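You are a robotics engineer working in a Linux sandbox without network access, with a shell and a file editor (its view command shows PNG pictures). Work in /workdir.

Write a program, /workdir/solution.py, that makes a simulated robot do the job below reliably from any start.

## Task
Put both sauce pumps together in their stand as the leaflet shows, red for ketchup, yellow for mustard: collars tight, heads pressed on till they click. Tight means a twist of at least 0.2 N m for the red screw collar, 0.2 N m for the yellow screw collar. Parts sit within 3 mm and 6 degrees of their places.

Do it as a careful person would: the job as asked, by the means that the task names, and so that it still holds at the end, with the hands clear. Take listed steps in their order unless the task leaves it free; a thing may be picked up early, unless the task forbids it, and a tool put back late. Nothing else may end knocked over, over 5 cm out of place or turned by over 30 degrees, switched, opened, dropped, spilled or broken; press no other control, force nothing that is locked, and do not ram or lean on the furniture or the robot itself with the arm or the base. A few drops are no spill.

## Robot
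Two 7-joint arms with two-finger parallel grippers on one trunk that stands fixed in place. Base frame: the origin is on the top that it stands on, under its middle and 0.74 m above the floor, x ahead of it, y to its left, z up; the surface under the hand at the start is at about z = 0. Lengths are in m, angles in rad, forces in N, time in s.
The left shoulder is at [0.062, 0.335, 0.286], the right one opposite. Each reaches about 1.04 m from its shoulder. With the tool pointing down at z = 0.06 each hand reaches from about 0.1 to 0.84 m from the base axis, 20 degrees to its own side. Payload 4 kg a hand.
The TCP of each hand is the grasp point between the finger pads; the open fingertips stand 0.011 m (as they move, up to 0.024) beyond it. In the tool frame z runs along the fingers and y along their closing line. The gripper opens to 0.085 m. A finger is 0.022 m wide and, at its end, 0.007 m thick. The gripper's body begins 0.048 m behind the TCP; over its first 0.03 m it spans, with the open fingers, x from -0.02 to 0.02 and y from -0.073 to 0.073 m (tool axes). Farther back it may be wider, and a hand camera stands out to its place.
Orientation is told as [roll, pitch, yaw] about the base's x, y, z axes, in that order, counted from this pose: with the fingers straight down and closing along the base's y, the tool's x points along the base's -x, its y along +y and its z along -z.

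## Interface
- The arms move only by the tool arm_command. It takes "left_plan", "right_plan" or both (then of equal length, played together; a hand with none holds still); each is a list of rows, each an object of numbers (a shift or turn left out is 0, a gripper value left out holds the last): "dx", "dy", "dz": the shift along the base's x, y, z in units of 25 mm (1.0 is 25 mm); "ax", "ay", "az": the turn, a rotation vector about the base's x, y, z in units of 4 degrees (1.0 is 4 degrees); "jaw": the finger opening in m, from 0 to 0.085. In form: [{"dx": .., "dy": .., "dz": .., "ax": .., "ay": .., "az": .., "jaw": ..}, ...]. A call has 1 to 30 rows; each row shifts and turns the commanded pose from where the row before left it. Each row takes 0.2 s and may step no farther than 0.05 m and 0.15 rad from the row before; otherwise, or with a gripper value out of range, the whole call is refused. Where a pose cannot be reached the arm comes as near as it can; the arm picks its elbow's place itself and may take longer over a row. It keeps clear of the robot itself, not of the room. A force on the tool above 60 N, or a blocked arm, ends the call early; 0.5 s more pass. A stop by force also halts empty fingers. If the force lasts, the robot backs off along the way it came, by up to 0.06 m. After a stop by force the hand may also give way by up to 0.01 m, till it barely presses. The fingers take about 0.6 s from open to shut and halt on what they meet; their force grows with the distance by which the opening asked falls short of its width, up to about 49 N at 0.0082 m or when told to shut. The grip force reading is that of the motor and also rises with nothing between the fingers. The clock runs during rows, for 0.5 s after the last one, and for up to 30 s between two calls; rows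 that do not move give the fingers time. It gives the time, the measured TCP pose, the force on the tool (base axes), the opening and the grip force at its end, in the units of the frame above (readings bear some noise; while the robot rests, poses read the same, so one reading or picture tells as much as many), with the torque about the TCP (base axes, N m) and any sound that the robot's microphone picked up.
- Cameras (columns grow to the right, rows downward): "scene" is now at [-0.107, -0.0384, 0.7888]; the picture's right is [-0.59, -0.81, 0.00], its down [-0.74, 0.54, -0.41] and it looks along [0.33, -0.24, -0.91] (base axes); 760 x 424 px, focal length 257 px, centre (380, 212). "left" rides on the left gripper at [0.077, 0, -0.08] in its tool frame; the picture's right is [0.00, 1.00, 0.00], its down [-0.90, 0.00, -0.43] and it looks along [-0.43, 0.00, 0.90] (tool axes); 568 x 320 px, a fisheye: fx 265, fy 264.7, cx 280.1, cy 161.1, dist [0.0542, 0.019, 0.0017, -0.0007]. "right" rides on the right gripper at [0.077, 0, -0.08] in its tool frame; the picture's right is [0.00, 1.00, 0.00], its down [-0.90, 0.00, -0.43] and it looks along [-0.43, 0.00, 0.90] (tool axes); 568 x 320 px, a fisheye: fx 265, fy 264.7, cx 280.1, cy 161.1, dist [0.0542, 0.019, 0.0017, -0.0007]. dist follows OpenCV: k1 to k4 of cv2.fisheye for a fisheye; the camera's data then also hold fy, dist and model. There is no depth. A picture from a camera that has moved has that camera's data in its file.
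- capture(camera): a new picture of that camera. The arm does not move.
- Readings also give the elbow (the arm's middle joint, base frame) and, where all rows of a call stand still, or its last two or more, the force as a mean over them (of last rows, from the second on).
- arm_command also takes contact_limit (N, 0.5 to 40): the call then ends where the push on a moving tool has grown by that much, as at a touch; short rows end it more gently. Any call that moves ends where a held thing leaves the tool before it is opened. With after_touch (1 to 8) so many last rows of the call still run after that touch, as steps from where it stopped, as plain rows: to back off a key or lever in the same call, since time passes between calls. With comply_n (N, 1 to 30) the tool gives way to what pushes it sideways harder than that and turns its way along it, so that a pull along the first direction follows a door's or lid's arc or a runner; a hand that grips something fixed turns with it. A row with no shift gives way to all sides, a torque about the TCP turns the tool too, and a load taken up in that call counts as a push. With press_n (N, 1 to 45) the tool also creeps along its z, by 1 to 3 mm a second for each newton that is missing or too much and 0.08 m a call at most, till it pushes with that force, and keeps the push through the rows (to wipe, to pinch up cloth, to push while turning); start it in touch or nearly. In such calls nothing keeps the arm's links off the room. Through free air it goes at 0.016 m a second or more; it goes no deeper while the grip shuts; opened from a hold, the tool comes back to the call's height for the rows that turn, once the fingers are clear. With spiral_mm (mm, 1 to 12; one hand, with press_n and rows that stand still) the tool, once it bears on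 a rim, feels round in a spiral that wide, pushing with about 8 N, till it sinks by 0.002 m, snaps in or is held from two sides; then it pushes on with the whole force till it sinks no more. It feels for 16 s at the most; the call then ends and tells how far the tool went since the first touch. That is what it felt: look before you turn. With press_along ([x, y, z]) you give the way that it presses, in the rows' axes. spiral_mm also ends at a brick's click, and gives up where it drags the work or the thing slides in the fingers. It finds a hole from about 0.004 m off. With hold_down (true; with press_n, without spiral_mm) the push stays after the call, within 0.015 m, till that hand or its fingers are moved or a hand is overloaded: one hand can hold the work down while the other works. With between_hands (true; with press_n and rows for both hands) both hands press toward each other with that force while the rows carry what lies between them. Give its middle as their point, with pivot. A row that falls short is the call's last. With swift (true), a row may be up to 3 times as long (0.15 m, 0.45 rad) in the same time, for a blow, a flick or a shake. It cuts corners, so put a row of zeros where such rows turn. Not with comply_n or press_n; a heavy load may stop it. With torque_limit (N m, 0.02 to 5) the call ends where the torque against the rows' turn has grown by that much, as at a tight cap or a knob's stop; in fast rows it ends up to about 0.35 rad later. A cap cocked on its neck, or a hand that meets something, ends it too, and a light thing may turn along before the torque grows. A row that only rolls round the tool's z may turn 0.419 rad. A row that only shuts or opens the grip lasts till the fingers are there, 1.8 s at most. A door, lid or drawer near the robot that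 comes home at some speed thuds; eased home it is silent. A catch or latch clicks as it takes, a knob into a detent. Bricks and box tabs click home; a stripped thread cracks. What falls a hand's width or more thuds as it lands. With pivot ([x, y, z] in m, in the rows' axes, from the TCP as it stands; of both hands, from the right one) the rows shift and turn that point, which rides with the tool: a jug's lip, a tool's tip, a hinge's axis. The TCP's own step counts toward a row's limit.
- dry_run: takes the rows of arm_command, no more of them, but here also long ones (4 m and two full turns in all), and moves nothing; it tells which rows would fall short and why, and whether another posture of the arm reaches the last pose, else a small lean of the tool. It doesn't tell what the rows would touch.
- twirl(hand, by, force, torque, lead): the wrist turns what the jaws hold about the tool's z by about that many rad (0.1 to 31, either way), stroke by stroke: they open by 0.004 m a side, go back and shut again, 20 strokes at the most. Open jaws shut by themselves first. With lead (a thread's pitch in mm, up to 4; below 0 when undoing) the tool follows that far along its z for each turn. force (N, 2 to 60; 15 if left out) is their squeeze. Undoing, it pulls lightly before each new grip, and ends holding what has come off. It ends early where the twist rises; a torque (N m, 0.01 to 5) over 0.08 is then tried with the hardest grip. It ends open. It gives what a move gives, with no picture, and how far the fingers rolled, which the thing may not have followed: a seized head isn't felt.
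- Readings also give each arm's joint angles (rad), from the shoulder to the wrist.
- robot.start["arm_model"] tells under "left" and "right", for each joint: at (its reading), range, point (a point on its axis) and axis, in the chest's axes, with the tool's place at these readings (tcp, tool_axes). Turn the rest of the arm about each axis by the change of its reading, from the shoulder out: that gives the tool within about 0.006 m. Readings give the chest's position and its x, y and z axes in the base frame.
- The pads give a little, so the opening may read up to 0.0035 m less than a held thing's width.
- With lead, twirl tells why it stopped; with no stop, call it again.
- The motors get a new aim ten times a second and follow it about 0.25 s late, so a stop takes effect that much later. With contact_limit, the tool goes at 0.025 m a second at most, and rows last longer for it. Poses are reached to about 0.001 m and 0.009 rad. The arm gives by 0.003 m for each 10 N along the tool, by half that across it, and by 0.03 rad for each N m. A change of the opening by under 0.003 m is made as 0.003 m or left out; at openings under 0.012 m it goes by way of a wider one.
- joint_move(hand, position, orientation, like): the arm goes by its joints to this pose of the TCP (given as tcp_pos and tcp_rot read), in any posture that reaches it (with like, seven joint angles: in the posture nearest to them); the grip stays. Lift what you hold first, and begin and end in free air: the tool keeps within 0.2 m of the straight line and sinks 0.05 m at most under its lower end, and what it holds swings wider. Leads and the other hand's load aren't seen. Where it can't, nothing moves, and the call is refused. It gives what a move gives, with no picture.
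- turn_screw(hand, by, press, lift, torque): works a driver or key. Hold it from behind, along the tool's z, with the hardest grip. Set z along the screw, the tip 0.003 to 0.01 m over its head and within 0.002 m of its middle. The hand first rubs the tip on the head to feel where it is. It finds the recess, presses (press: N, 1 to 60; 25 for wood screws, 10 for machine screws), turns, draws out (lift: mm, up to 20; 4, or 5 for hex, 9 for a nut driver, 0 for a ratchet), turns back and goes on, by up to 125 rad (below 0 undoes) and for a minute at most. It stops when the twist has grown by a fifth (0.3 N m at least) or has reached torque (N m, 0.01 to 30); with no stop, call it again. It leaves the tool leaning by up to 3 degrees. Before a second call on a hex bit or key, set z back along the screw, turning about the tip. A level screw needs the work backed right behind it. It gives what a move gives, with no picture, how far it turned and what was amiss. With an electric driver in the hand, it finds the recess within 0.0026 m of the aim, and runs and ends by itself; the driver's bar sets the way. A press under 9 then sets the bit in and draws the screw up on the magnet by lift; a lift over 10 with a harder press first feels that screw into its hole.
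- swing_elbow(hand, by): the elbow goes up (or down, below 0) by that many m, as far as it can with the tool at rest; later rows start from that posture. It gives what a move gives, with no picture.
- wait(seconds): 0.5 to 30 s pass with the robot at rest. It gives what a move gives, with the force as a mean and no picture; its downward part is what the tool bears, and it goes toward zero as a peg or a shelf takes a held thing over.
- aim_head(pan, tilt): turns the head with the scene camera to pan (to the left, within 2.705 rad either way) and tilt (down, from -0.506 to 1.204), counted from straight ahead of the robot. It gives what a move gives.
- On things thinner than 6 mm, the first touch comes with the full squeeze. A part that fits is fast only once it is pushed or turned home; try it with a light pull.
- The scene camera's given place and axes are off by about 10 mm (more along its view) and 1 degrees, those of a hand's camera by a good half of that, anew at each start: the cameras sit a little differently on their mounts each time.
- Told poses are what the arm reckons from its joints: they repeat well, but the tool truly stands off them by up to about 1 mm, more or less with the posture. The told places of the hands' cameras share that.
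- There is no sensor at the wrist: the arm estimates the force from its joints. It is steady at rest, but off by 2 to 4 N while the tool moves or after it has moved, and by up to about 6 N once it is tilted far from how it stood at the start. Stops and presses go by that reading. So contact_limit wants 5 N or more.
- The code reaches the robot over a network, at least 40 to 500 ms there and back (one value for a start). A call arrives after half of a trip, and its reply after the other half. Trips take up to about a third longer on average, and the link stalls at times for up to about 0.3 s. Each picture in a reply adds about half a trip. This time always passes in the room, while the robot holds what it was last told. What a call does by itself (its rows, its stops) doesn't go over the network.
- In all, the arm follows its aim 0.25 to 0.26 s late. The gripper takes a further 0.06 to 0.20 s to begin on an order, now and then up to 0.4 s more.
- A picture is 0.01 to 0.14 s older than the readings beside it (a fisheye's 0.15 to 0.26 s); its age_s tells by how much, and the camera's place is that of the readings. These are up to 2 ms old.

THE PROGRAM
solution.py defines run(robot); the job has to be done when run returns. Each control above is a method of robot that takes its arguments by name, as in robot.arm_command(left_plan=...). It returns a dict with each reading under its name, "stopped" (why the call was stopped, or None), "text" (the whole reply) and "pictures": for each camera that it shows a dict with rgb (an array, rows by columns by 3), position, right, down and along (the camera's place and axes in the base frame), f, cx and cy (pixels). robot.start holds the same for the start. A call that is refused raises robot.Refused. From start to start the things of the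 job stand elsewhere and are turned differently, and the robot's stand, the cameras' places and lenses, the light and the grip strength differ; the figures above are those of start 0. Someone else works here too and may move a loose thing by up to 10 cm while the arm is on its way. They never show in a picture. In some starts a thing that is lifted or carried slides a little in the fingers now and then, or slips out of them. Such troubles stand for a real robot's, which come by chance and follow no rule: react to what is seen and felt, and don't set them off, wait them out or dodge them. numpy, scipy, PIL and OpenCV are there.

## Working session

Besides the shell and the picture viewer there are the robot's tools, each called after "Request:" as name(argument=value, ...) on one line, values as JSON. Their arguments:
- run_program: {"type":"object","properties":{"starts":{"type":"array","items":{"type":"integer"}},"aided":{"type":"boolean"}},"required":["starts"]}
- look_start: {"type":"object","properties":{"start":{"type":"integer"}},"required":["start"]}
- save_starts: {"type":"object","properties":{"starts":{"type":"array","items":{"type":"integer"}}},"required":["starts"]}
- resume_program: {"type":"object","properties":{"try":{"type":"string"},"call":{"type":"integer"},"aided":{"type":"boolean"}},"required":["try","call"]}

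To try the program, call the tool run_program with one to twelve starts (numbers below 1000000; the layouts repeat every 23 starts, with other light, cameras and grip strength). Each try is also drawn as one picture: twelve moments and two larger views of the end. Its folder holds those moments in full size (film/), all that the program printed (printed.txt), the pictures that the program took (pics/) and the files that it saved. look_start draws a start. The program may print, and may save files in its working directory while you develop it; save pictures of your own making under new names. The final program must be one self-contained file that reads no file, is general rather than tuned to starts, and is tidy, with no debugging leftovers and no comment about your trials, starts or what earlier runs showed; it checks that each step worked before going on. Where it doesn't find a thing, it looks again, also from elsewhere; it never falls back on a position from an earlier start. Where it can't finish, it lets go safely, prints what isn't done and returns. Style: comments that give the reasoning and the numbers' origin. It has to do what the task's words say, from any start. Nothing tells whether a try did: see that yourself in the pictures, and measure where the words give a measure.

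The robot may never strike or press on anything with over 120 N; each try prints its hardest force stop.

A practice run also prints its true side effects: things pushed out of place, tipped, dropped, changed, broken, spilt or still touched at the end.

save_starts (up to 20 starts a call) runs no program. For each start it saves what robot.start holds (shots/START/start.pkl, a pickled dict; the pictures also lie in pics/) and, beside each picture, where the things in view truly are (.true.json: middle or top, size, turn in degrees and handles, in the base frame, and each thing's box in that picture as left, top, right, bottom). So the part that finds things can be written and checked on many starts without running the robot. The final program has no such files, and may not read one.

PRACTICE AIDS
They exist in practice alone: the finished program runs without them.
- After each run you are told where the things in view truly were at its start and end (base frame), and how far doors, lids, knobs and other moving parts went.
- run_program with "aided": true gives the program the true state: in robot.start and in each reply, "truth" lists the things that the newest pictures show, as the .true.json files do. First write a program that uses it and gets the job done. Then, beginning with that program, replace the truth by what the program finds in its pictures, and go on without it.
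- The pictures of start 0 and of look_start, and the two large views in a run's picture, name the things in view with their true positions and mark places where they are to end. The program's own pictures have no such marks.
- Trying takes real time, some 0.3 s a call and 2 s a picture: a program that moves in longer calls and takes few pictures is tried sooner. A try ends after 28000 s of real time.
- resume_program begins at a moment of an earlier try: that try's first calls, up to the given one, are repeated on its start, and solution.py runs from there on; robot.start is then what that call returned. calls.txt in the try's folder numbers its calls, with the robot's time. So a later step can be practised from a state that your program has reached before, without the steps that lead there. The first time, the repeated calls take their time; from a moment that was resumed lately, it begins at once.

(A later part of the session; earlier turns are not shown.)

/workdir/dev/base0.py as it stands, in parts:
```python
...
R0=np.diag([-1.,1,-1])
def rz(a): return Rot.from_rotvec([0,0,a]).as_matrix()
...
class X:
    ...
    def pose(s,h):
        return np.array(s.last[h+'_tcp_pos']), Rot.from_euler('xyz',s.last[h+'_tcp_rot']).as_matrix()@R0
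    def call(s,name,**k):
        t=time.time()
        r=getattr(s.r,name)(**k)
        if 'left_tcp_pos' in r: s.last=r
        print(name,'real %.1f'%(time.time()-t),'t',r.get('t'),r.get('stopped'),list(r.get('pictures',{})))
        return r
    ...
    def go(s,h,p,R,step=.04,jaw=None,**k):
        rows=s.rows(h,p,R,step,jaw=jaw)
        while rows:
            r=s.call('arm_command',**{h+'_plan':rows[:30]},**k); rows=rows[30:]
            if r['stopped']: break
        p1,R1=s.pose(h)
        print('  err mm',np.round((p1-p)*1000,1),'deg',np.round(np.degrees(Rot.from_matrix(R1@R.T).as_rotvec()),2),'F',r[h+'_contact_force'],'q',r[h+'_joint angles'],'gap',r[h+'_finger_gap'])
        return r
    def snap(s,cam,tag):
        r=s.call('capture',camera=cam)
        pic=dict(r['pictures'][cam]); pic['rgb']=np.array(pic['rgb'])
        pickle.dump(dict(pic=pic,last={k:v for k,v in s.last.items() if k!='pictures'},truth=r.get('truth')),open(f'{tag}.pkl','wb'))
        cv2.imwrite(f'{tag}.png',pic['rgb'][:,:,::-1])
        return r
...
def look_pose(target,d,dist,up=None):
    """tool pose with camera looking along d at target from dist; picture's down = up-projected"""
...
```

```bash
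cd /workdir/runs/005_start3; head -10 printed.txt | cut -c1-900; grep err printed.txt | head -22; cat > ../../dev/mont.py <<'E'
import sys,cv2,numpy as np
def mont(ims,cols,scale=1,out='/workdir/tmp/a.png'):
    ims=[cv2.resize(i,None,fx=scale,fy=scale,interpolation=cv2.INTER_CUBIC) if scale!=1 else i for i in ims]
    H=max(i.shape[0] for i in ims);W=max(i.shape[1] for i in ims)
    ims=[cv2.copyMakeBorder(i,0,H-i.shape[0],0,W-i.shape[1],0) for i in ims]
    while len(ims)%cols: ims.append(ims[0]*0)
    cv2.imwrite(out,np.vstack([np.hstack(ims[i:i+cols]) for i in range(0,len(ims),cols)]))
if __name__=='__main__':
    ims=[]
    for f in sys.argv[3:]:
        i=cv2.imread(f); cv2.putText(i,f.split('/')[-1][:-4],(3,12),0,.4,(0,255,0),1); ims.append(i)
    mont(ims,int(sys.argv[1]),float(sys.argv[2]))
E
python3 ../../dev/mont.py 3 1 stand{0,1,2,3,4,5,6,7,8,9,10,11}.png; cp ../../tmp/a.png ../../tmp/b.png;  python3 ../../dev/mont.py 3 1.1 part?.png
```

```text
arm_command real 1.5 t 2.6 None []
  err mm [-0.4 -0.7 -0.3] deg [0. 0. 0.] F [-1.8, -1.0, 0.7] q [1.834, -0.703, 1.155, 1.449, 0.686, 1.929, 2.635] gap 0.0851
{'stopped': None, 'text': 'right hand would fall short: row 2, 3 (row 2: joint 4, 6 at its end (1 is at the shoulder); short by 0.165 m and 0.0 rad; no clear posture reaches the last pose from here)', 'right hand would fall short': 'row 2, 3 (row 2: joint 4, 6 at its end (1 is at the shoulder); short by 0.165 m and 0.0 rad; no clear posture reaches the last pose from here)', 'truth': [{'name': 'sauce jar', 'centre': [0.294, -0.386, 0.05], 'size': [0.058, 0.11, 0.1], 'yaw': -172.0, 'tilt': 0, 'foot_top_z': [0.0, 0.1]}, {'name': 'red jar lid', 'centre': [0.598, -0.379, 0.013], 'size': [0.058, 0.11, 0.025], 'yaw': 163.0, 'tilt': 0, 'foot_top_z': [0.0, 0.025]}, {'name':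 'pump barrel', 'centre': [0.389, -0.365, 0.057], 'size': [0.034, 0.034, 0.113], 'yaw': 174.0, 'tilt': 0, 'foot_top_z': [0.0, 0.113]}, {'name': 'valve ball', 'centre': [0.422, -0.134, 0.027], 'size': [0.012, 0.012, 0.012], 'ya
{'stopped': None, 'text': 'every row is in reach', 'every row is in reach': '', 'truth': [{'name': 'sauce jar', 'centre': [0.294, -0.386, 0.05], 'size': [0.058, 0.11, 0.1], 'yaw': -172.0, 'tilt': 0, 'foot_top_z': [0.0, 0.1]}, {'name': 'red jar lid', 'centre': [0.598, -0.379, 0.013], 'size': [0.058, 0.11, 0.025], 'yaw': 163.0, 'tilt': 0, 'foot_top_z': [0.0, 0.025]}, {'name': 'pump barrel', 'centre': [0.389, -0.365, 0.057], 'size': [0.034, 0.034, 0.113], 'yaw': 174.0, 'tilt': 0, 'foot_top_z': [0.0, 0.113]}, {'name': 'valve ball', 'centre': [0.422, -0.134, 0.027], 'size': [0.012, 0.012, 0.012], 'yaw': 81.0, 'tilt': 0, 'foot_top_z': [0.021, 0.033]}, {'name': 'pump spring', 'centre': [0.649, -0.152, 0.02], 'size': [0.018, 0.018, 0.04], 'yaw': -33.0, 'tilt': 0, 'foot_top_z': [0.0, 0.04]}, {'name': 'red plunger', 'centre': [0.356, 0.096, 0.033], 'size': [0.019, 0.019, 0.066], 'yaw': 62.0, 'tilt
{'stopped': None, 'text': 'right hand would fall short: row 2, 3 (row 2: joint 6, 7 at its end (1 is at the shoulder); short by 0.001 m and 1.396 rad; another posture of the arm reaches the last pose)', 'right hand would fall short': 'row 2, 3 (row 2: joint 6, 7 at its end (1 is at the shoulder); short by 0.001 m and 1.396 rad; another posture of the arm reaches the last pose)', 'truth': [{'name': 'sauce jar', 'centre': [0.294, -0.386, 0.05], 'size': [0.058, 0.11, 0.1], 'yaw': -172.0, 'tilt': 0, 'foot_top_z': [0.0, 0.1]}, {'name': 'red jar lid', 'centre': [0.598, -0.379, 0.013], 'size': [0.058, 0.11, 0.025], 'yaw': 163.0, 'tilt': 0, 'foot_top_z': [0.0, 0.025]}, {'name':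 'pump barrel', 'centre': [0.389, -0.365, 0.057], 'size': [0.034, 0.034, 0.113], 'yaw': 174.0, 'tilt': 0, 'foot_top_z': [0.0, 0.113]}, {'name': 'valve ball', 'centre': [0.422, -0.134, 0.027], 'size': [0.012, 0.012, 0.012],
{'stopped': None, 'text': 'every row is in reach', 'every row is in reach': '', 'truth': [{'name': 'sauce jar', 'centre': [0.294, -0.386, 0.05], 'size': [0.058, 0.11, 0.1], 'yaw': -172.0, 'tilt': 0, 'foot_top_z': [0.0, 0.1]}, {'name': 'red jar lid', 'centre': [0.598, -0.379, 0.013], 'size': [0.058, 0.11, 0.025], 'yaw': 163.0, 'tilt': 0, 'foot_top_z': [0.0, 0.025]}, {'name': 'pump barrel', 'centre': [0.389, -0.365, 0.057], 'size': [0.034, 0.034, 0.113], 'yaw': 174.0, 'tilt': 0, 'foot_top_z': [0.0, 0.113]}, {'name': 'valve ball', 'centre': [0.422, -0.134, 0.027], 'size': [0.012, 0.012, 0.012], 'yaw': 81.0, 'tilt': 0, 'foot_top_z': [0.021, 0.033]}, {'name': 'pump spring', 'centre': [0.649, -0.152, 0.02], 'size': [0.018, 0.018, 0.04], 'yaw': -33.0, 'tilt': 0, 'foot_top_z': [0.0, 0.04]}, {'name': 'red plunger', 'centre': [0.356, 0.096, 0.033], 'size': [0.019, 0.019, 0.066], 'yaw': 62.0, 'tilt
{'stopped': None, 'text': 'right hand would fall short: row 1 (row 1: joint 6 at its end (1 is at the shoulder); short by 0.192 m and 0.0 rad; no clear posture reaches the last pose from here)', 'right hand would fall short': 'row 1 (row 1: joint 6 at its end (1 is at the shoulder); short by 0.192 m and 0.0 rad; no clear posture reaches the last pose from here)', 'truth': [{'name': 'sauce jar', 'centre': [0.294, -0.386, 0.05], 'size': [0.058, 0.11, 0.1], 'yaw': -172.0, 'tilt': 0, 'foot_top_z': [0.0, 0.1]}, {'name': 'red jar lid', 'centre': [0.598, -0.379, 0.013], 'size': [0.058, 0.11, 0.025], 'yaw': 163.0, 'tilt': 0, 'foot_top_z': [0.0, 0.025]}, {'name': 'pump barrel',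 'centre': [0.389, -0.365, 0.057], 'size': [0.034, 0.034, 0.113], 'yaw': 174.0, 'tilt': 0, 'foot_top_z': [0.0, 0.113]}, {'name': 'valve ball', 'centre': [0.422, -0.134, 0.027], 'size': [0.012, 0.012, 0.012], 'yaw': 81.0, 't
arm_command real 1.1 t 5.6 None []
  err mm [ 0.3  1.  -0.1] deg [0.   0.23 0.  ] F [0.9, -0.5, 0.5] q [0.44, 0.586, -0.686, 1.347, 0.356, 1.342, 2.018] gap 0.0851
capture real 1.2 t None None ['right']
  err mm [-0.4 -0.7 -0.3] deg [0. 0. 0.] F [-1.8, -1.0, 0.7] q [1.834, -0.703, 1.155, 1.449, 0.686, 1.929, 2.635] gap 0.0851
  err mm [ 0.3  1.  -0.1] deg [0.   0.23 0.  ] F [0.9, -0.5, 0.5] q [0.44, 0.586, -0.686, 1.347, 0.356, 1.342, 2.018] gap 0.0851
  err mm [-0.4 -0.8 -0.2] deg [ 0.26 -0.42 -0.29] F [0.0, -0.2, 1.8] q [0.499, 1.047, -0.433, 0.417, 0.068, 2.039, 2.372] gap 0.0851
  err mm [ 0.5 -0.9 -0.5] deg [-0.24 -0.16  0.32] F [1.4, 2.0, 0.6] q [0.389, 0.574, -0.599, 1.431, 0.333, 1.25, 2.908] gap 0.0851
  err mm [-2.6  0.9  0.7] deg [-0.11  0.   -2.39] F [0.7, -0.3, 0.0] q [0.15, 1.325, -2.005, 1.363, 1.396, 2.051, 3.061] gap 0.0851
  err mm [-1.3 -0.2 -0.4] deg [-0.   -0.11 -0.03] F [0.7, 1.4, 1.4] q [-0.096, 1.639, -2.384, 1.759, 1.513, 2.046, 3.06] gap 0.0851
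  err mm [-36.9 -76.  -29.3] deg [ 19.     7.75 -44.54] F [0.6, 0.6, 2.1] q [-0.094, 1.637, -2.382, 1.758, 1.513, 2.042, 3.06] gap 0.0851
  err mm [ -44.1 -111.2  -10.3] deg [ 15.76  15.07 -88.71] F [0.7, 0.0, 0.2] q [-0.091, 1.632, -2.377, 1.759, 1.511, 2.042, 3.06] gap 0.0851
  err mm [-102.3 -110.4   13.9] deg [  0.11  -0.65 -89.76] F [0.1, -0.1, 0.4] q [-0.091, 1.632, -2.377, 1.763, 1.511, 2.04, 3.056] gap 0.0851
  err mm [   0.7 -110.5  -15.7] deg [ 27.34  26.93 -86.17] F [0.3, -0.3, 0.6] q [-0.091, 1.632, -2.377, 1.761, 1.51, 2.042, 3.065] gap 0.0851
  err mm [ -34.1 -139.1  -11.1] deg [   9.99   22.93 -132.59] F [0.6, 0.4, 0.8] q [-0.089, 1.632, -2.375, 1.763, 1.51, 2.04, 3.061] gap 0.0851
  err mm [  -5.7 -151.7  -10.6] deg [   1.24   30.68 -175.92] F [0.9, 0.6, 0.4] q [-0.089, 1.63, -2.375, 1.772, 1.51, 2.039, 3.065] gap 0.0851
  err mm [-7.000e+00 -2.216e+02  1.000e-01] deg [   1.44   -0.34 -178.7 ] F [1.2, 0.5, 0.6] q [-0.087, 1.63, -2.374, 1.775, 1.508, 2.037, 3.06] gap 0.0851
  err mm [ -71.2 -107.5  -55.9] deg [ 15.72  14.57 -87.24] F [1.4, 0.6, -0.6] q [-0.084, 1.625, -2.37, 1.772, 1.504, 2.039, 3.061] gap 0.0851
  err mm [ -4.  -18.6 -23.2] deg [ 8.14 -0.25  0.45] F [1.2, 0.8, 1.0] q [0.024, 1.415, -2.185, 1.539, 1.421, 2.051, 3.063] gap 0.0851
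  err mm [-0.4 -0.7 -0.1] deg [-0.06 -0.11 -0.02] F [0.9, 0.4, 1.4] q [-0.017, 1.438, -2.093, 1.604, 1.419, 1.953, 3.063] gap 0.0851
  err mm [-0.1  0.  -0.1] deg [ 0.29 -0.17  0.07] F [0.6, 2.1, -1.0] q [-0.342, 1.279, -2.019, 1.918, 1.129, 1.873, 3.005] gap 0.0851
  err mm [0.2 0.6 0.1] deg [-0.23  0.12 -0.22] F [1.8, -0.1, 3.0] q [-0.337, 1.431, -1.878, 2.039, 1.297, 1.789, 2.957] gap 0.0851
  err mm [ 0.  -0.7 -0. ] deg [-0.08  0.08 -0.14] F [-0.2, -0.7, 1.5] q [-0.351, 1.388, -1.766, 2.039, 1.309, 1.667, 2.208] gap 0.0851
  err mm [-0.3 -0.2 -0.7] deg [ 0.   -0.29 -0.  ] F [-0.6, 0.6, 1.7] q [-0.349, 1.4, -1.639, 1.644, 1.051, 1.714, 1.803] gap 0.0851
  err mm [-0.3  0.3  1.1] deg [0.11 0.34 0.19] F [-1.1, -0.4, -0.9] q [-0.349, 1.159, -1.635, 1.518, 0.82, 1.773, 1.897] gap 0.0851
  err mm [-0.1  0.2  0.1] deg [-0.    0.11  0.11] F [0.4, 2.2, 1.1] q [-0.967, 1.112, -1.89, 1.976, 1.014, 1.662, 2.035] gap 0.0851
```

View /workdir/tmp/b.png

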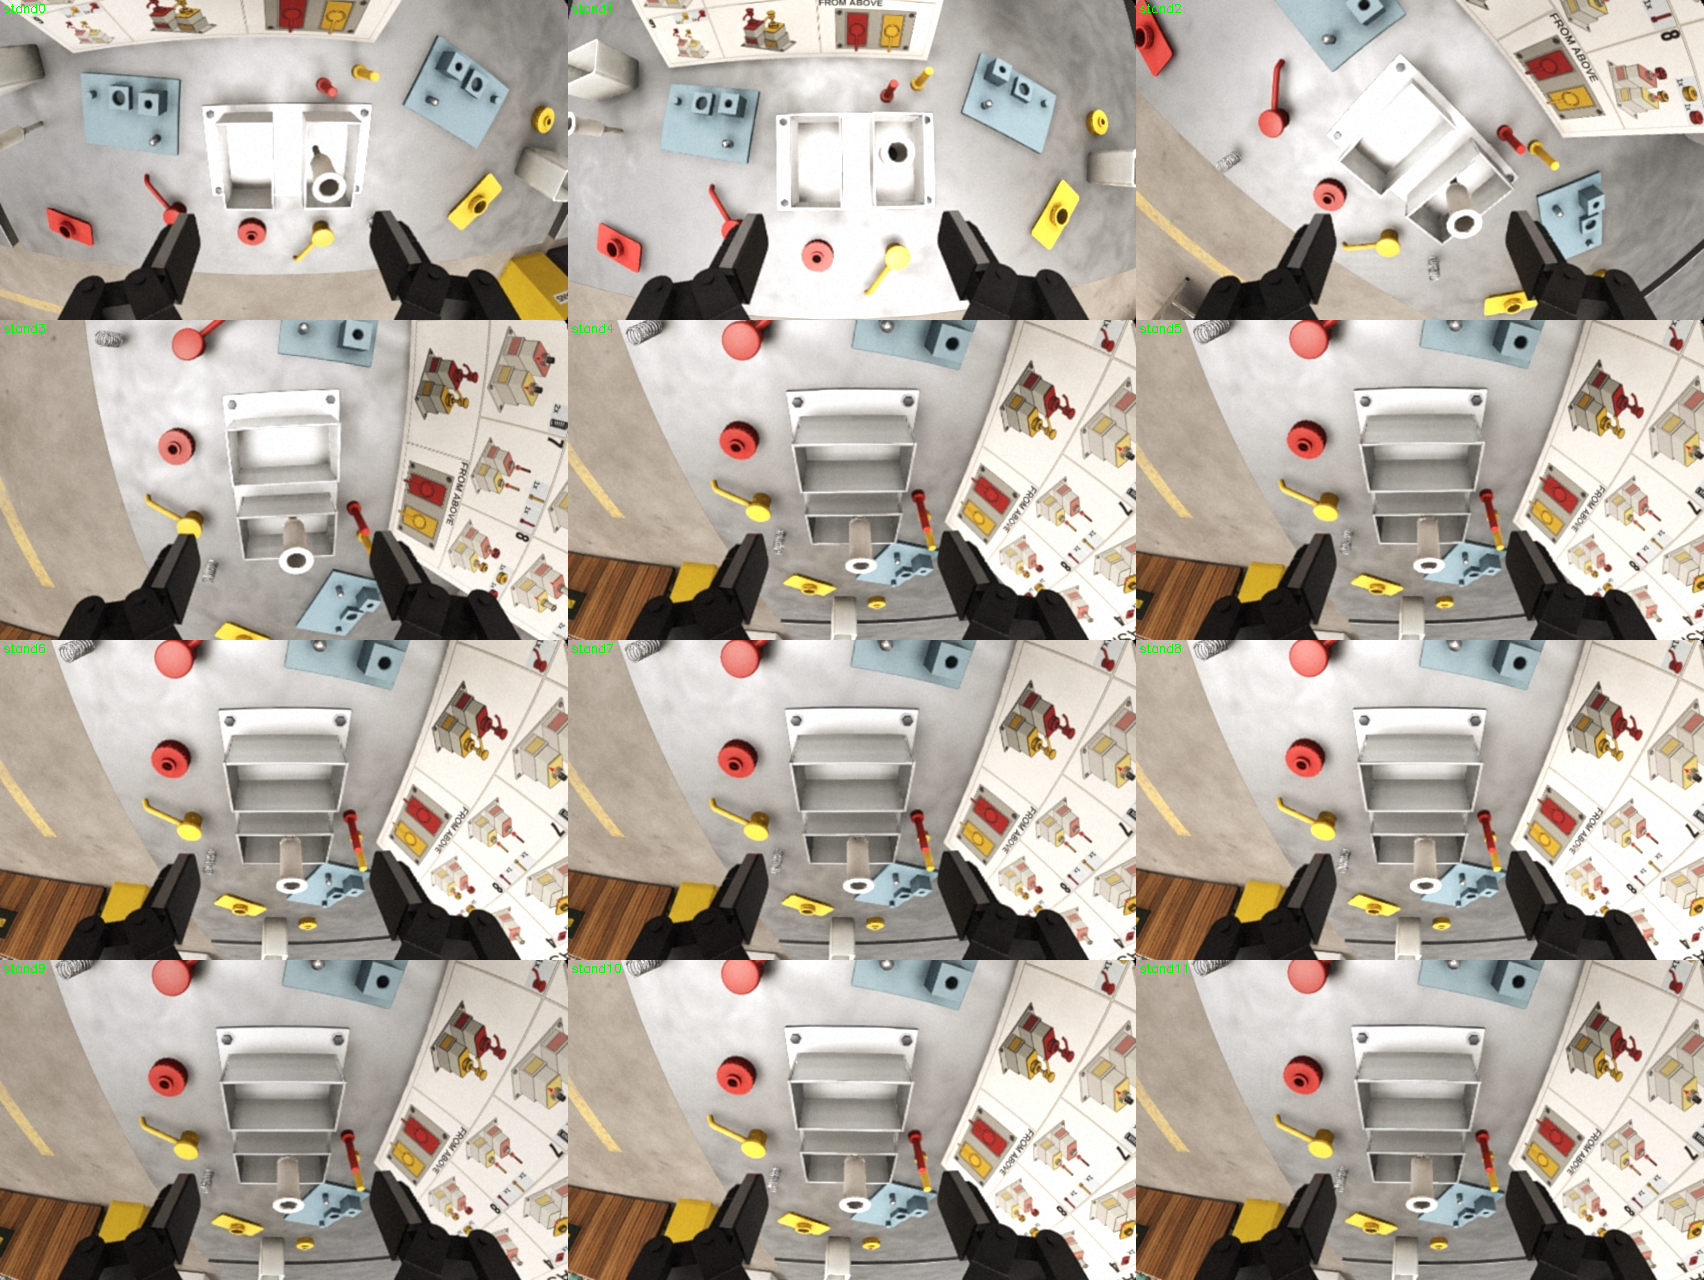

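View /workdir/tmp/a.png

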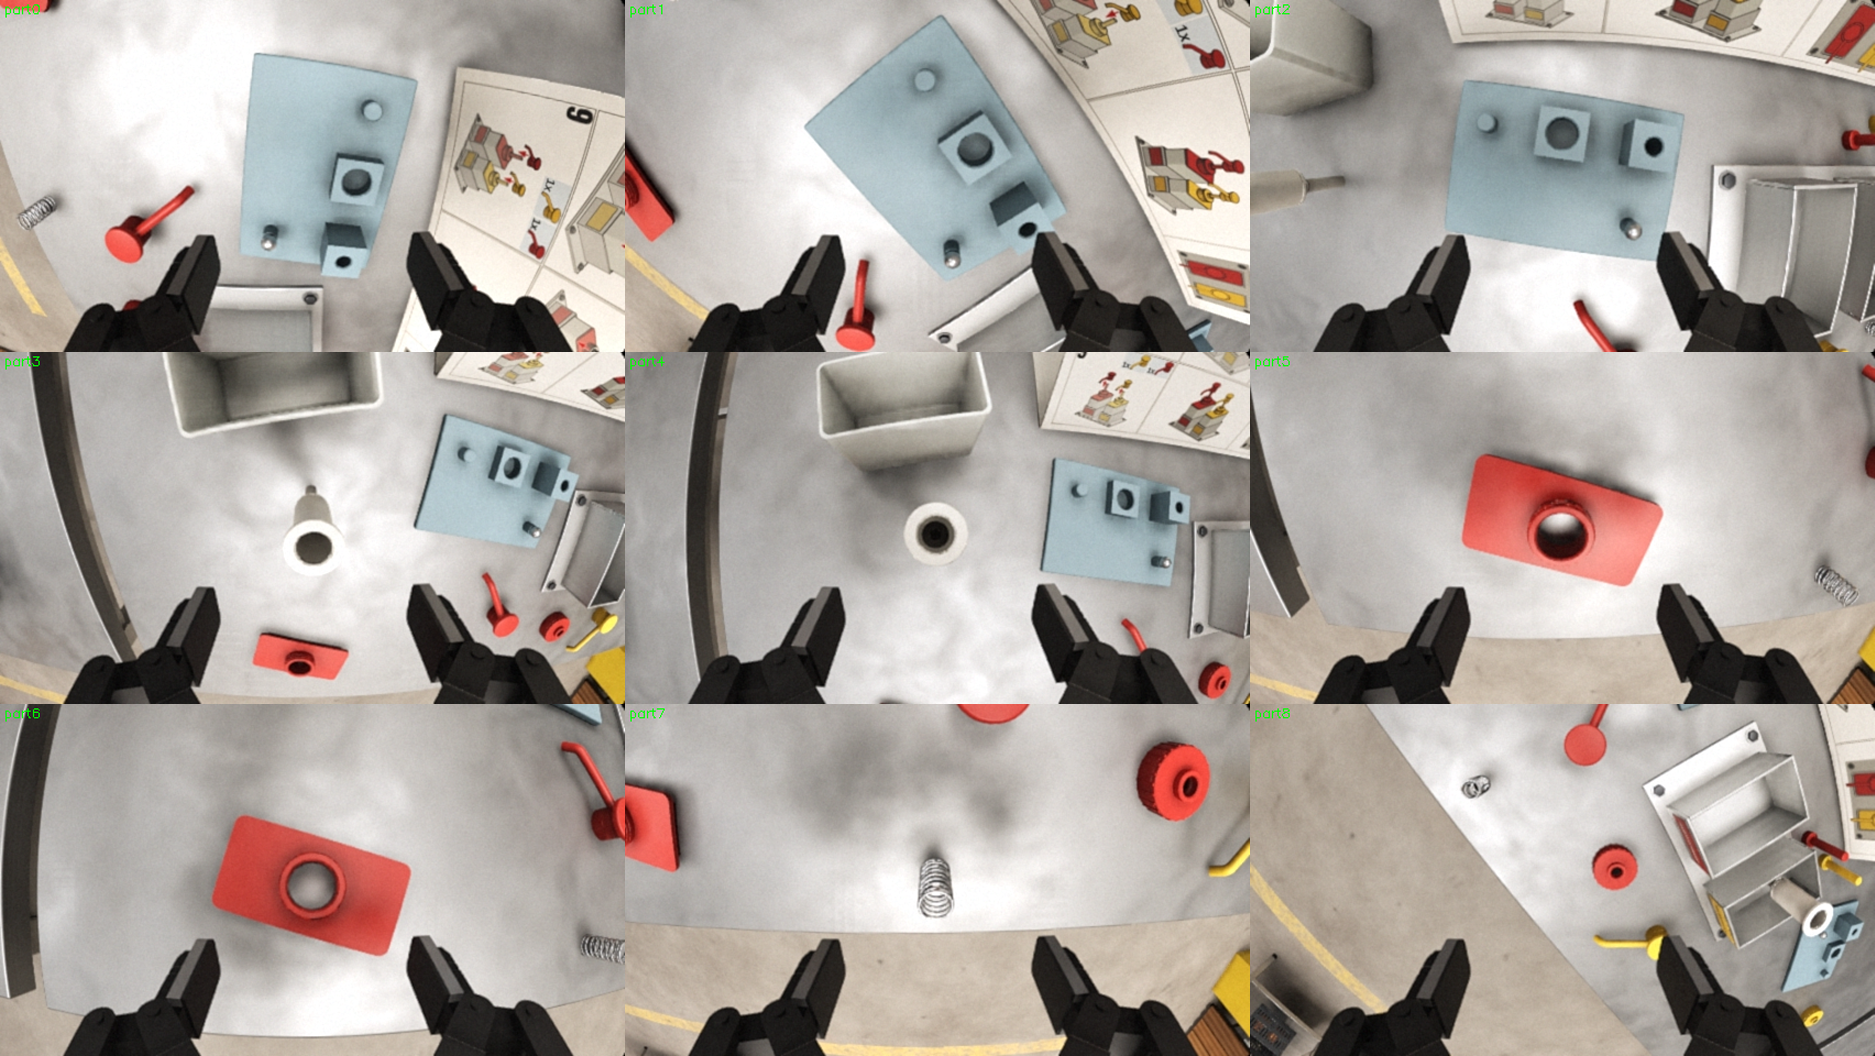

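```bash
cd /workdir
cat > dev/kin0.py <<'E'
def rodrigues(axis,ang):
    K=np.array([[0,-axis[2],axis[1]],[axis[2],0,-axis[0]],[-axis[1],axis[0],0]])
    return np.eye(3)+np.sin(ang)[:,None,None]*K+(1-np.cos(ang))[:,None,None]*(K@K)
class Chain:
    def __init__(s,start,h):
        m=start['arm_model'][h]; c=np.array(start['chest position'])
        s.q0=np.array(m['at']); s.lo,s.hi=np.array(m['range']).T
        s.pt=np.array(m['point'])+c; s.ax=np.array(m['axis']); s.ax/=np.linalg.norm(s.ax,axis=1)[:,None]
        s.tcp=np.array(m['tcp'])+c; u,_,v=np.linalg.svd(np.array(m['tool_axes']).T); s.R=u@v
    def fk(s,q):
        q=np.atleast_2d(q); n=len(q); R=np.tile(np.eye(3),(n,1,1)); t=np.zeros((n,3)); P=np.empty((n,7,3)); A=np.empty((n,7,3))
        for i in range(7):
            P[:,i]=R@s.pt[i]+t; A[:,i]=R@s.ax[i]
            R=R@rodrigues(s.ax[i],q[:,i]-s.q0[i]); t=P[:,i]-R@s.pt[i]
        return R@s.tcp+t,R@s.R,P,A
    def jac(s,p,P,A): return np.concatenate([np.cross(A,p[:,None]-P),A],2).transpose(0,2,1)
    def ik(s,p,R,seeds,it=60,m=.12):
        q=seeds.copy()
        for _ in range(it):
            p1,R1,P,A=s.fk(q)
            e=np.concatenate([p-p1,.3*Rot.from_matrix(R@R1.transpose(0,2,1)).as_rotvec()],1)
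            J=s.jac(p1,P,A); J[:,3:]*=.3
            d=(J.transpose(0,2,1)@np.linalg.solve(J@J.transpose(0,2,1)+1e-4*np.eye(6),e[...,None]))[...,0]
            d*=np.minimum(1,.4/np.abs(d).max(1).clip(1e-9))[:,None]
            q=q+d
            q[:,::2]=(q[:,::2]+np.pi)%(2*np.pi)-np.pi
            q[:,1::2]=q[:,1::2].clip(s.lo[1::2]+m,s.hi[1::2]-m)
        ok=(np.linalg.norm(e,axis=1)<3e-4)&(q>s.lo+m*.99).all(1)&(q<s.hi-m*.99).all(1)
        return q[ok]
    def best(s,p,R,qc):
        rng=np.random.default_rng(0)
        q=s.ik(np.array(p,float),R,np.clip(qc+rng.normal(size=(100,7))*np.linspace(0,1.3,100)[:,None],s.lo,s.hi))
        if not len(q): return None
        c=-6*s.fk(q)[2][:,3,2]+.15*np.abs(q-qc).sum(1)+3*(np.sign(q[:,5])!=np.sign(qc[5]))
        return q[np.argmin(c)]
def jm(x,h,p,R,ch):
    qc=np.array(x.last[h+'_joint angles']); q=ch[h].best(p,R,qc)
    if q is None: print('NO IK',h,p); return False
    try:
        r=x.call('joint_move',hand=h,position=[float(v) for v in p],orientation=[float(v) for v in Rot.from_matrix(R@R0.T).as_euler('xyz')],like=[float(v) for v in q])
    except x.r.Refused as e:
        print('REFUSED',e,np.round(qc,2),np.round(q,2)); return False
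    p1,R1=x.pose(h)
    print('  jm err mm',np.round((p1-p)*1000,1),'deg',np.round(np.degrees(Rot.from_matrix(R1@R.T).as_rotvec()),2),'dq',np.round(np.array(r[h+'_joint angles'])-q,2),'moved',np.round(q-qc,1),r['text'][:r['text'].find('t: ')])
    return True
def over(t,h,yaw,tilt=0.,):
    Rz=rz(np.radians(yaw)); a=np.radians(tilt)
    d=Rz@np.array([np.sin(a),0,-np.cos(a)]); dn=Rz@np.array([np.cos(a),0,np.sin(a)])
    return look_pose(t,d,h,dn)
def down(yaw): return rz(np.radians(yaw))@R0
E
cat dev/base0.py dev/kin0.py > solution.py; cat >> solution.py <<'E'
def run(robot):
    x=X(robot); ch={h:Chain(robot.start,h) for h in ('left','right')}
    for h in ch: print(ch[h].fk(robot.start[h+'_joint angles'])[0],x.pose(h)[0])
    jm(x,'left',[.35,.5,.35],down(0),ch)
    c=np.array([.455,.04,.04]); k=0
    for yaw,tilt,h in [(60,25,.33),(0,25,.33),(-45,35,.3),(-90,25,.3),(-135,25,.3),(-180,25,.3),(-180,45,.28),(135,30,.28),(90,30,.28),(-90,45,.28)]:
        p,R=over(c,h,yaw,tilt)
        if jm(x,'right',p,R,ch): x.snap('right',f'stand{k}'); k+=1
    jm(x,'right',[.45,-.4,.35],down(0),ch); k=0
    for yaw,tilt,h in [(0,25,.33),(-60,25,.3),(-120,25,.3),(-180,25,.3),(120,35,.3),(60,35,.28)]:
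        p,R=over(c,h,yaw,tilt)
        if jm(x,'left',p,R,ch): x.snap('left',f'lstand{k}'); k+=1
    # look at the right gripper with the left camera
    G=np.array([.52,-.12,.36])
    jm(x,'left',[.4,.35,.4],down(-90),ch)
    k=0
    for yaw,jaw in [(90,.085),(90,.045),(90,.02),(0,.02),(-90,.02)]:
        jm(x,'right',G,down(yaw),ch); x.go('right',G,down(yaw),jaw=jaw)
        if k==0:
            p,R=look_pose(G+[0,0,.07],[0,-1,-.05],.3,[0,0,1]); jm(x,'left',p,R,ch)
        x.snap('left',f'grip{k}'); k+=1
    # does joint_move see the room?
    jm(x,'left',[.35,.5,.35],down(0),ch)
    jm(x,'right',[.3,-.35,.16],down(0),ch)
    print(robot.dry_run(right_plan=[dict(dz=-8)])['text'])
    for i in range(3):
        r=x.call('swing_elbow',hand='right',by=-.03); print(r['right_elbow'],r['right_joint angles'])
    p,R=x.pose('right')
    for i in range(3): x.go('right',p,R)
    for i in range(4): x.go('right',p+[0,0,.1*(1-i%2)],R)
    for i in range(5):
        r=x.call('arm_command',right_plan=[dict(dx=.02)]); print(r['right_tcp_pos'],r['right_tcp_rot'])
    for i in range(5):
        r=x.call('arm_command',right_plan=[dict(dx=0)]); print(r['right_tcp_pos'],r['right_tcp_rot'])
E
```

```text
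(no output)
```

Request:
run_program(starts=[3], aided=true)

```text
start 3: the program ran to its end; ended at 163 s after 72 calls; force stops 0; side effects: none; picture: runs/006_start3/film.png
truly, at the start (base frame, m): sauce jar middle [0.294, -0.386, 0.05], turned -172.0 degrees; red jar lid middle [0.598, -0.379, 0.013], turned 163.0 degrees; pump barrel middle [0.389, -0.365, 0.057], turned 174.0 degrees; valve ball middle [0.422, -0.134, 0.027], turned 81.0 degrees; pump spring middle [0.649, -0.152, 0.02], turned -33.0 degrees; red plunger middle [0.356, 0.096, 0.033], turned 62.0 degrees; sauce jar middle [0.474, 0.531, 0.05], turned -6.0 degrees; yellow jar lid middle [0.547, 0.391, 0.013], turned 53.0 degrees; pump barrel middle [0.443, 0.088, 0.063], turned -40.0 degrees; valve ball middle [0.369, 0.247, 0.027], turned 67.0 degrees; pump spring middle [0.573, 0.191, 0.02], turned 35.0 degrees; yellow plunger middle [0.338, 0.143, 0.033], turned 103.0 degrees; red screw collar middle [0.585, -0.007, 0.012], turned -53.0 degrees; red pump head middle [0.522, -0.144, 0.015], turned -57.0 degrees; yellow screw collar middle [0.386, 0.502, 0.012], turned 43.0 degrees; yellow pump head middle [0.61, 0.088, 0.015], turned 56.0 degrees
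truly, at the end (base frame, m): sauce jar middle [0.294, -0.386, 0.05], turned -172.0 degrees; red jar lid middle [0.598, -0.379, 0.013], turned 163.0 degrees; pump barrel middle [0.389, -0.365, 0.057], turned 174.0 degrees; valve ball middle [0.422, -0.134, 0.027], turned 81.0 degrees; pump spring middle [0.649, -0.152, 0.02], turned -33.0 degrees; red plunger middle [0.356, 0.096, 0.033], turned 62.0 degrees; sauce jar middle [0.474, 0.531, 0.05], turned -6.0 degrees; yellow jar lid middle [0.547, 0.391, 0.013], turned 53.0 degrees; pump barrel middle [0.443, 0.088, 0.063], turned -40.0 degrees; pump spring middle [0.573, 0.191, 0.02], turned 35.0 degrees; yellow plunger middle [0.338, 0.143, 0.033], turned 103.0 degrees; red screw collar middle [0.585, -0.007, 0.012], turned -53.0 degrees; red pump head middle [0.522, -0.144, 0.015], turned -57.0 degrees; yellow screw collar middle [0.386, 0.502, 0.012], turned 43.0 degrees; yellow pump head middle [0.61, 0.088, 0.015], turned 56.0 degrees; drying board middle [0.384, -0.178, 0.02], turned 81.0 degrees
2 -0.5  0.5] deg [-0.11 -0.23  0.23] dq [-0.02 -0.   -0.02  0.    0.   -0.    0.  ] moved [-1.5 -0.3 -1.2  1.2  0.3 -0.9  1.7] 
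every row is in reach
swing_elbow real 1.2 t 143.3 None []
[0.1051, -0.4912, 0.6719] [-1.232, 0.421, -1.452, 2.314, 0.569, 0.857, 2.541]
swing_elbow real 0.9 t 144.8 None []
[0.124, -0.5449, 0.6423] [-1.229, 0.576, -1.59, 2.314, 0.721, 0.976, 2.325]
swing_elbow real 0.8 t 146.1 None []
[0.1441, -0.5839, 0.61] [-1.204, 0.705, -1.686, 2.316, 0.813, 1.091, 2.173]
arm_command real 0.6 t 147.0 None []
  err mm [ 0.1 -0.1  0.1] deg [ 0.    0.   -0.11] F [-0.5, 0.8, 1.3] q [-1.204, 0.703, -1.686, 2.316, 0.813, 1.089, 2.173] gap 0.02
arm_command real 0.6 t 147.9 None []
  err mm [ 0.  -0.1  0. ] deg [ 0.    0.   -0.11] F [-0.5, 0.8, 1.3] q [-1.204, 0.703, -1.686, 2.316, 0.813, 1.089, 2.173] gap 0.02
arm_command real 0.6 t 148.8 None []
  err mm [ 0.1 -0.1  0. ] deg [ 0.    0.   -0.11] F [-0.5, 0.8, 1.3] q [-1.204, 0.703, -1.686, 2.316, 0.813, 1.089, 2.173] gap 0.02
arm_command real 1.1 t 150.2 None []
  err mm [-0.4 -0.2 -0.3] deg [ 0.   -0.11 -0.  ] F [1.7, 0.7, 1.2] q [-1.379, 0.668, -1.997, 2.096, 0.613, 1.395, 2.307] gap 0.02
arm_command real 0.9 t 151.5 None []
  err mm [0.1 0.7 0.3] deg [-0.06  0.11 -0.  ] F [0.3, -0.9, 1.7] q [-1.197, 0.705, -1.684, 2.313, 0.812, 1.094, 2.171] gap 0.02
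arm_command real 0.8 t 152.8 None []
  err mm [-0.5 -0.2 -0.5] deg [ 0.   -0.06 -0.11] F [-0.1, -0.2, -1.9] q [-1.386, 0.661, -1.995, 2.098, 0.607, 1.388, 2.316] gap 0.02
arm_command real 0.9 t 154.2 None []
  err mm [0.7 0.4 0.3] deg [0.23 0.46 0.34] F [-0.5, 0.4, 0.7] q [-1.203, 0.698, -1.672, 2.307, 0.801, 1.086, 2.201] gap 0.02
arm_command real 0.6 t 155.1 None []
[0.3012, -0.3499, 0.1602] [0.005, 0.004, 0.01]
arm_command real 0.6 t 156.0 None []
[0.3013, -0.35, 0.1602] [0.005, 0.004, 0.01]
arm_command real 0.6 t 156.9 None []
[0.3025, -0.3499, 0.1602] [0.005, 0.004, 0.01]
arm_command real 0.7 t 157.8 None []
[0.3024, -0.3499, 0.1602] [0.005, 0.004, 0.01]
arm_command real 0.6 t 158.7 None []
[0.3036, -0.3499, 0.1602] [0.005, 0.004, 0.01]
arm_command real 0.6 t 159.6 None []
[0.3035, -0.3499, 0.1601] [0.005, 0.004, 0.01]
arm_command real 0.6 t 160.5 None []
[0.3035, -0.3499, 0.1601] [0.005, 0.004, 0.01]
arm_command real 0.6 t 161.4 None []
[0.3035, -0.35, 0.1601] [0.005, 0.004, 0.01]
arm_command real 0.6 t 162.3 None []
[0.3035, -0.35, 0.1601] [0.005, 0.004, 0.01]
arm_command real 0.6 t 163.2 None []
[0.3035, -0.3499, 0.1601] [0.005, 0.004, 0.01]
```

```bash
cd /workdir/runs/006_start3; grep -v capture printed.txt | head -58 | cut -c1-260; ls *.pkl | tr '\n' ' '; python3 ../../dev/mont.py 3 1.1 grip?.png stand5.png
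```

```text
[[0.39234315 0.24024582 0.36581276]] [0.3927 0.2403 0.3656]
[[ 0.43863472 -0.13901166  0.33435949]] [ 0.4383 -0.1387  0.3342]
joint_move real 1.9 t 2.8 None []
  jm err mm [-0.1  0.5  0.1] deg [-0.11 -0.11 -0.  ] dq [ 0.01 -0.02 -0.02 -0.    0.02  0.01 -0.02] moved [-0.8 -0.1 -0.1  0.1  0.1  0.   0.7] 
joint_move real 1.6 t 5.2 None []
  jm err mm [-0.5  0.8  0.4] deg [-0.14  0.21 -0.07] dq [ 0.01 -0.    0.01 -0.   -0.01 -0.    0.  ] moved [ 0.1  0.4 -0.5 -0.   0.5  0.   0.4] 
joint_move real 2.3 t 8.8 None []
  jm err mm [ 0.1 -0.2 -0. ] deg [ 0.17 -0.23  0.23] dq [-0.01  0.   -0.02  0.01  0.01 -0.   -0.  ] moved [ 0.4 -0.2  0.6 -0.  -0.4 -0.2 -0.8] 
joint_move real 2.4 t 12.6 None []
  jm err mm [ 0.5  0.1 -0.2] deg [ 0.02  0.02 -0.21] dq [ 0.  0.  0. -0. -0. -0.  0.] moved [ 0.4  0.1  0.4 -0.1  0.   0.  -0.8] 
joint_move real 1.8 t 15.3 None []
  jm err mm [ 0.2 -0.3 -0.2] deg [-0.06  0.17 -0.07] dq [-0.    0.   -0.01 -0.    0.    0.   -0.  ] moved [-0.1  0.   0.1 -0.1 -0.2  0.  -0.5] 
joint_move real 2.2 t 18.6 None []
  jm err mm [0.1 0.2 0.4] deg [0.16 0.25 0.13] dq [ 0.    0.    0.01 -0.   -0.01  0.    0.01] moved [-0.   0.   0.  -0.1 -0.   0.  -0.7] 
joint_move real 2.0 t 21.9 None []
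  jm err mm [-0.1 -0.4 -0.4] deg [ 0.11  0.17 -0.09] dq [ 0.01 -0.    0.03  0.   -0.02 -0.    0.01] moved [-0.1 -0.   0.   0.1 -0.  -0.  -0.7] 
NO IK right [0.55376791 0.04       0.18815019]
joint_move real 1.9 t 25.1 None []
  jm err mm [0.1 0.1 0. ] deg [-0.01 -0.01  0.1 ] dq [ 0.   -0.    0.01  0.   -0.01 -0.    0.  ] moved [-0.1 -0.1  0.   0.2 -0.1 -0.1 -0.7] 
joint_move real 2.1 t 28.7 None []
  jm err mm [ 0.  -0.   0.4] deg [-0.13 -0.11  0.17] dq [ 0.03 -0.    0.03 -0.   -0.01  0.    0.02] moved [ 0.  -0.1  0.   0.2 -0.  -0.2 -0.8] 
joint_move real 5.9 t 38.1 None []
  jm err mm [ 0.  -0.1 -0.2] deg [0.12 0.   0.1 ] dq [-0.01 -0.   -0.06  0.01  0.05 -0.01 -0.01] moved [ 0.3  0.6  0.1 -1.1  0.2  0.8  2.8] 
joint_move real 7.7 t 49.7 None []
  jm err mm [0.1 0.  0.6] deg [0.11 0.   0.  ] dq [ 0.03  0.    0.04 -0.   -0.01  0.    0.01] moved [-1.1 -0.9  0.1  1.1 -0.2 -0.4 -3.6] 
joint_move real 2.7 t 53.3 None []
  jm err mm [-0.1 -0.2 -0.5] deg [ 0.   -0.17  0.  ] dq [-0.04 -0.01 -0.07  0.    0.03 -0.01 -0.03] moved [-0.2  1.1 -0.5 -0.1 -0.9 -0.4 -0.2] 
joint_move real 10.6 t 69.2 None []
  jm err mm [-0.4 -0.4 -0. ] deg [-0.06  0.1  -0.22] dq [ 0.01  0.    0.01 -0.   -0.01  0.    0.01] moved [-0.2  0.  -0.   0.  -0.  -0.1 -5.1] 
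joint_move real 2.9 t 73.5 None []
  jm err mm [ 0.5 -0.4  0.1] deg [0.15 0.04 0.31] dq [-0.01  0.   -0.02 -0.    0.01  0.   -0.02] moved [-0.2  0.1 -0.1 -0.1  0.   0.   1.1] 
joint_move real 2.6 t 77.6 None []
  jm err mm [ 0.3  0.1 -0.4] deg [0.23 0.06 0.21] dq [-0.02  0.   -0.04 -0.01  0.02 -0.   -0.02] moved [-0.   0.1 -0.1 -0.2  0.   0.1  1. ] 
joint_move real 2.4 t 81.2 None []
  jm err mm [ 0.1 -0.6 -0.2] deg [-0.07 -0.04  0.03] dq [-0.   -0.   -0.01  0.    0.   -0.   -0.  ] moved [ 0.   0.2 -0.2 -0.4  0.1  0.3  0.8] 
joint_move real 2.4 t 84.8 None []
  jm err mm [ 0.1 -0.   0. ] deg [-0.14  0.15 -0.29] dq [-0.04 -0.   -0.06 -0.    0.03  0.   -0.02] moved [ 0.2 -0.2 -0.1  0.5  0.2 -0.4  0.8] 
joint_move real 6.2 t 93.9 None []
  jm err mm [ 0.1  0.1 -0.1] deg [0.11 0.   0.1 ] dq [ 0.11 -0.    0.12  0.   -0.    0.    0.01] moved [-0.9 -0.5 -0.   0.1 -0.1  0.4 -2.7] 
joint_move real 3.0 t 97.6 None []
  jm err mm [-0.2  0.9 -0.1] deg [-0.17  0.11  0.01] dq [ 0.01  0.    0.01 -0.   -0.    0.   -0.  ] moved [ 0.5  0.3 -0.1 -0.4  0.   0.1  1. ] 
arm_command real 0.7 t 98.5 None []
  err mm [-0.1 -0.9  0.3] deg [-0.06  0.11 -0.1 ] F [-0.1, 0.6, -0.2] q [0.469, 0.471, 0.082, 1.07, -0.037, 1.602, -1.97] gap 0.0851
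joint_move real 3.1 t 102.7 None []
  jm err mm [-0.5  0.2  0.5] deg [-0.15  0.05 -0.11] dq [-0.02 -0.   -0.02  0.    0.01 -0.   -0.  ] moved [-0.   0.3  0.  -0.1 -1.1  0.   0.1] 
joint_move real 0.8 t 104.0 None []
  jm err mm [0.  0.4 0.1] deg [-0.06  0.11 -0.1 ] dq [ 0.  0.  0. -0.  0.  0. -0.] moved [ 0.  0. -0.  0.  0. -0.  0.] 
arm_command real 1.0 t 105.4 None []
  err mm [ 0.1 -0.7 -0.1] deg [-0.06  0.11 -0.1 ] F [0.9, -0.2, -0.9] q [0.469, 0.471, 0.082, 1.07, -0.037, 1.602, -1.97] gap 0.0452
joint_move real 0.7 t 106.7 None []
  jm err mm [ 0.2  0.6 -0.2] deg [-0.06  0.11 -0.1 ] dq [ 0.  0.  0. -0.  0.  0. -0.] moved [ 0.  0. -0.  0.  0. -0.  0.] 
arm_command real 0.9 t 108.1 None []
  err mm [ 0.2 -0.5 -0.4] deg [-0.06  0.11 -0.1 ] F [0.7, -0.3, 0.5] q [0.469, 0.473, 0.082, 1.07, -0.037, 1.602, -1.97] gap 0.02
joint_move real 9.6 t 122.9 None []
  jm err mm [0.2 0.  0. ] deg [ 0.17 -0.12 -0.29] dq [ 0. -0.  0.  0. -0. -0. -0.] moved [ 0.  -0.   0.   0.  -0.  -0.   4.7] 
arm_command real 0.8 t 123.9 None []
  err mm [0.1 0.2 0. ] deg [-0.29 -0.12  0.23] F [1.6, 3.7, -0.4] q [0.485, 0.471, 0.103, 1.072, -0.04, 1.6, 2.751] gap 0.02
joint_move real 3.7 t 129.7 None []
grip0.pkl grip1.pkl grip2.pkl grip3.pkl grip4.pkl lstand0.pkl lstand1.pkl lstand2.pkl lstand3.pkl lstand4.pkl lstand5.pkl stand0.pkl stand1.pkl stand2.pkl stand3.pkl stand4.pkl stand5.pkl stand6.pkl stand7.pkl stand8.pkl 
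```

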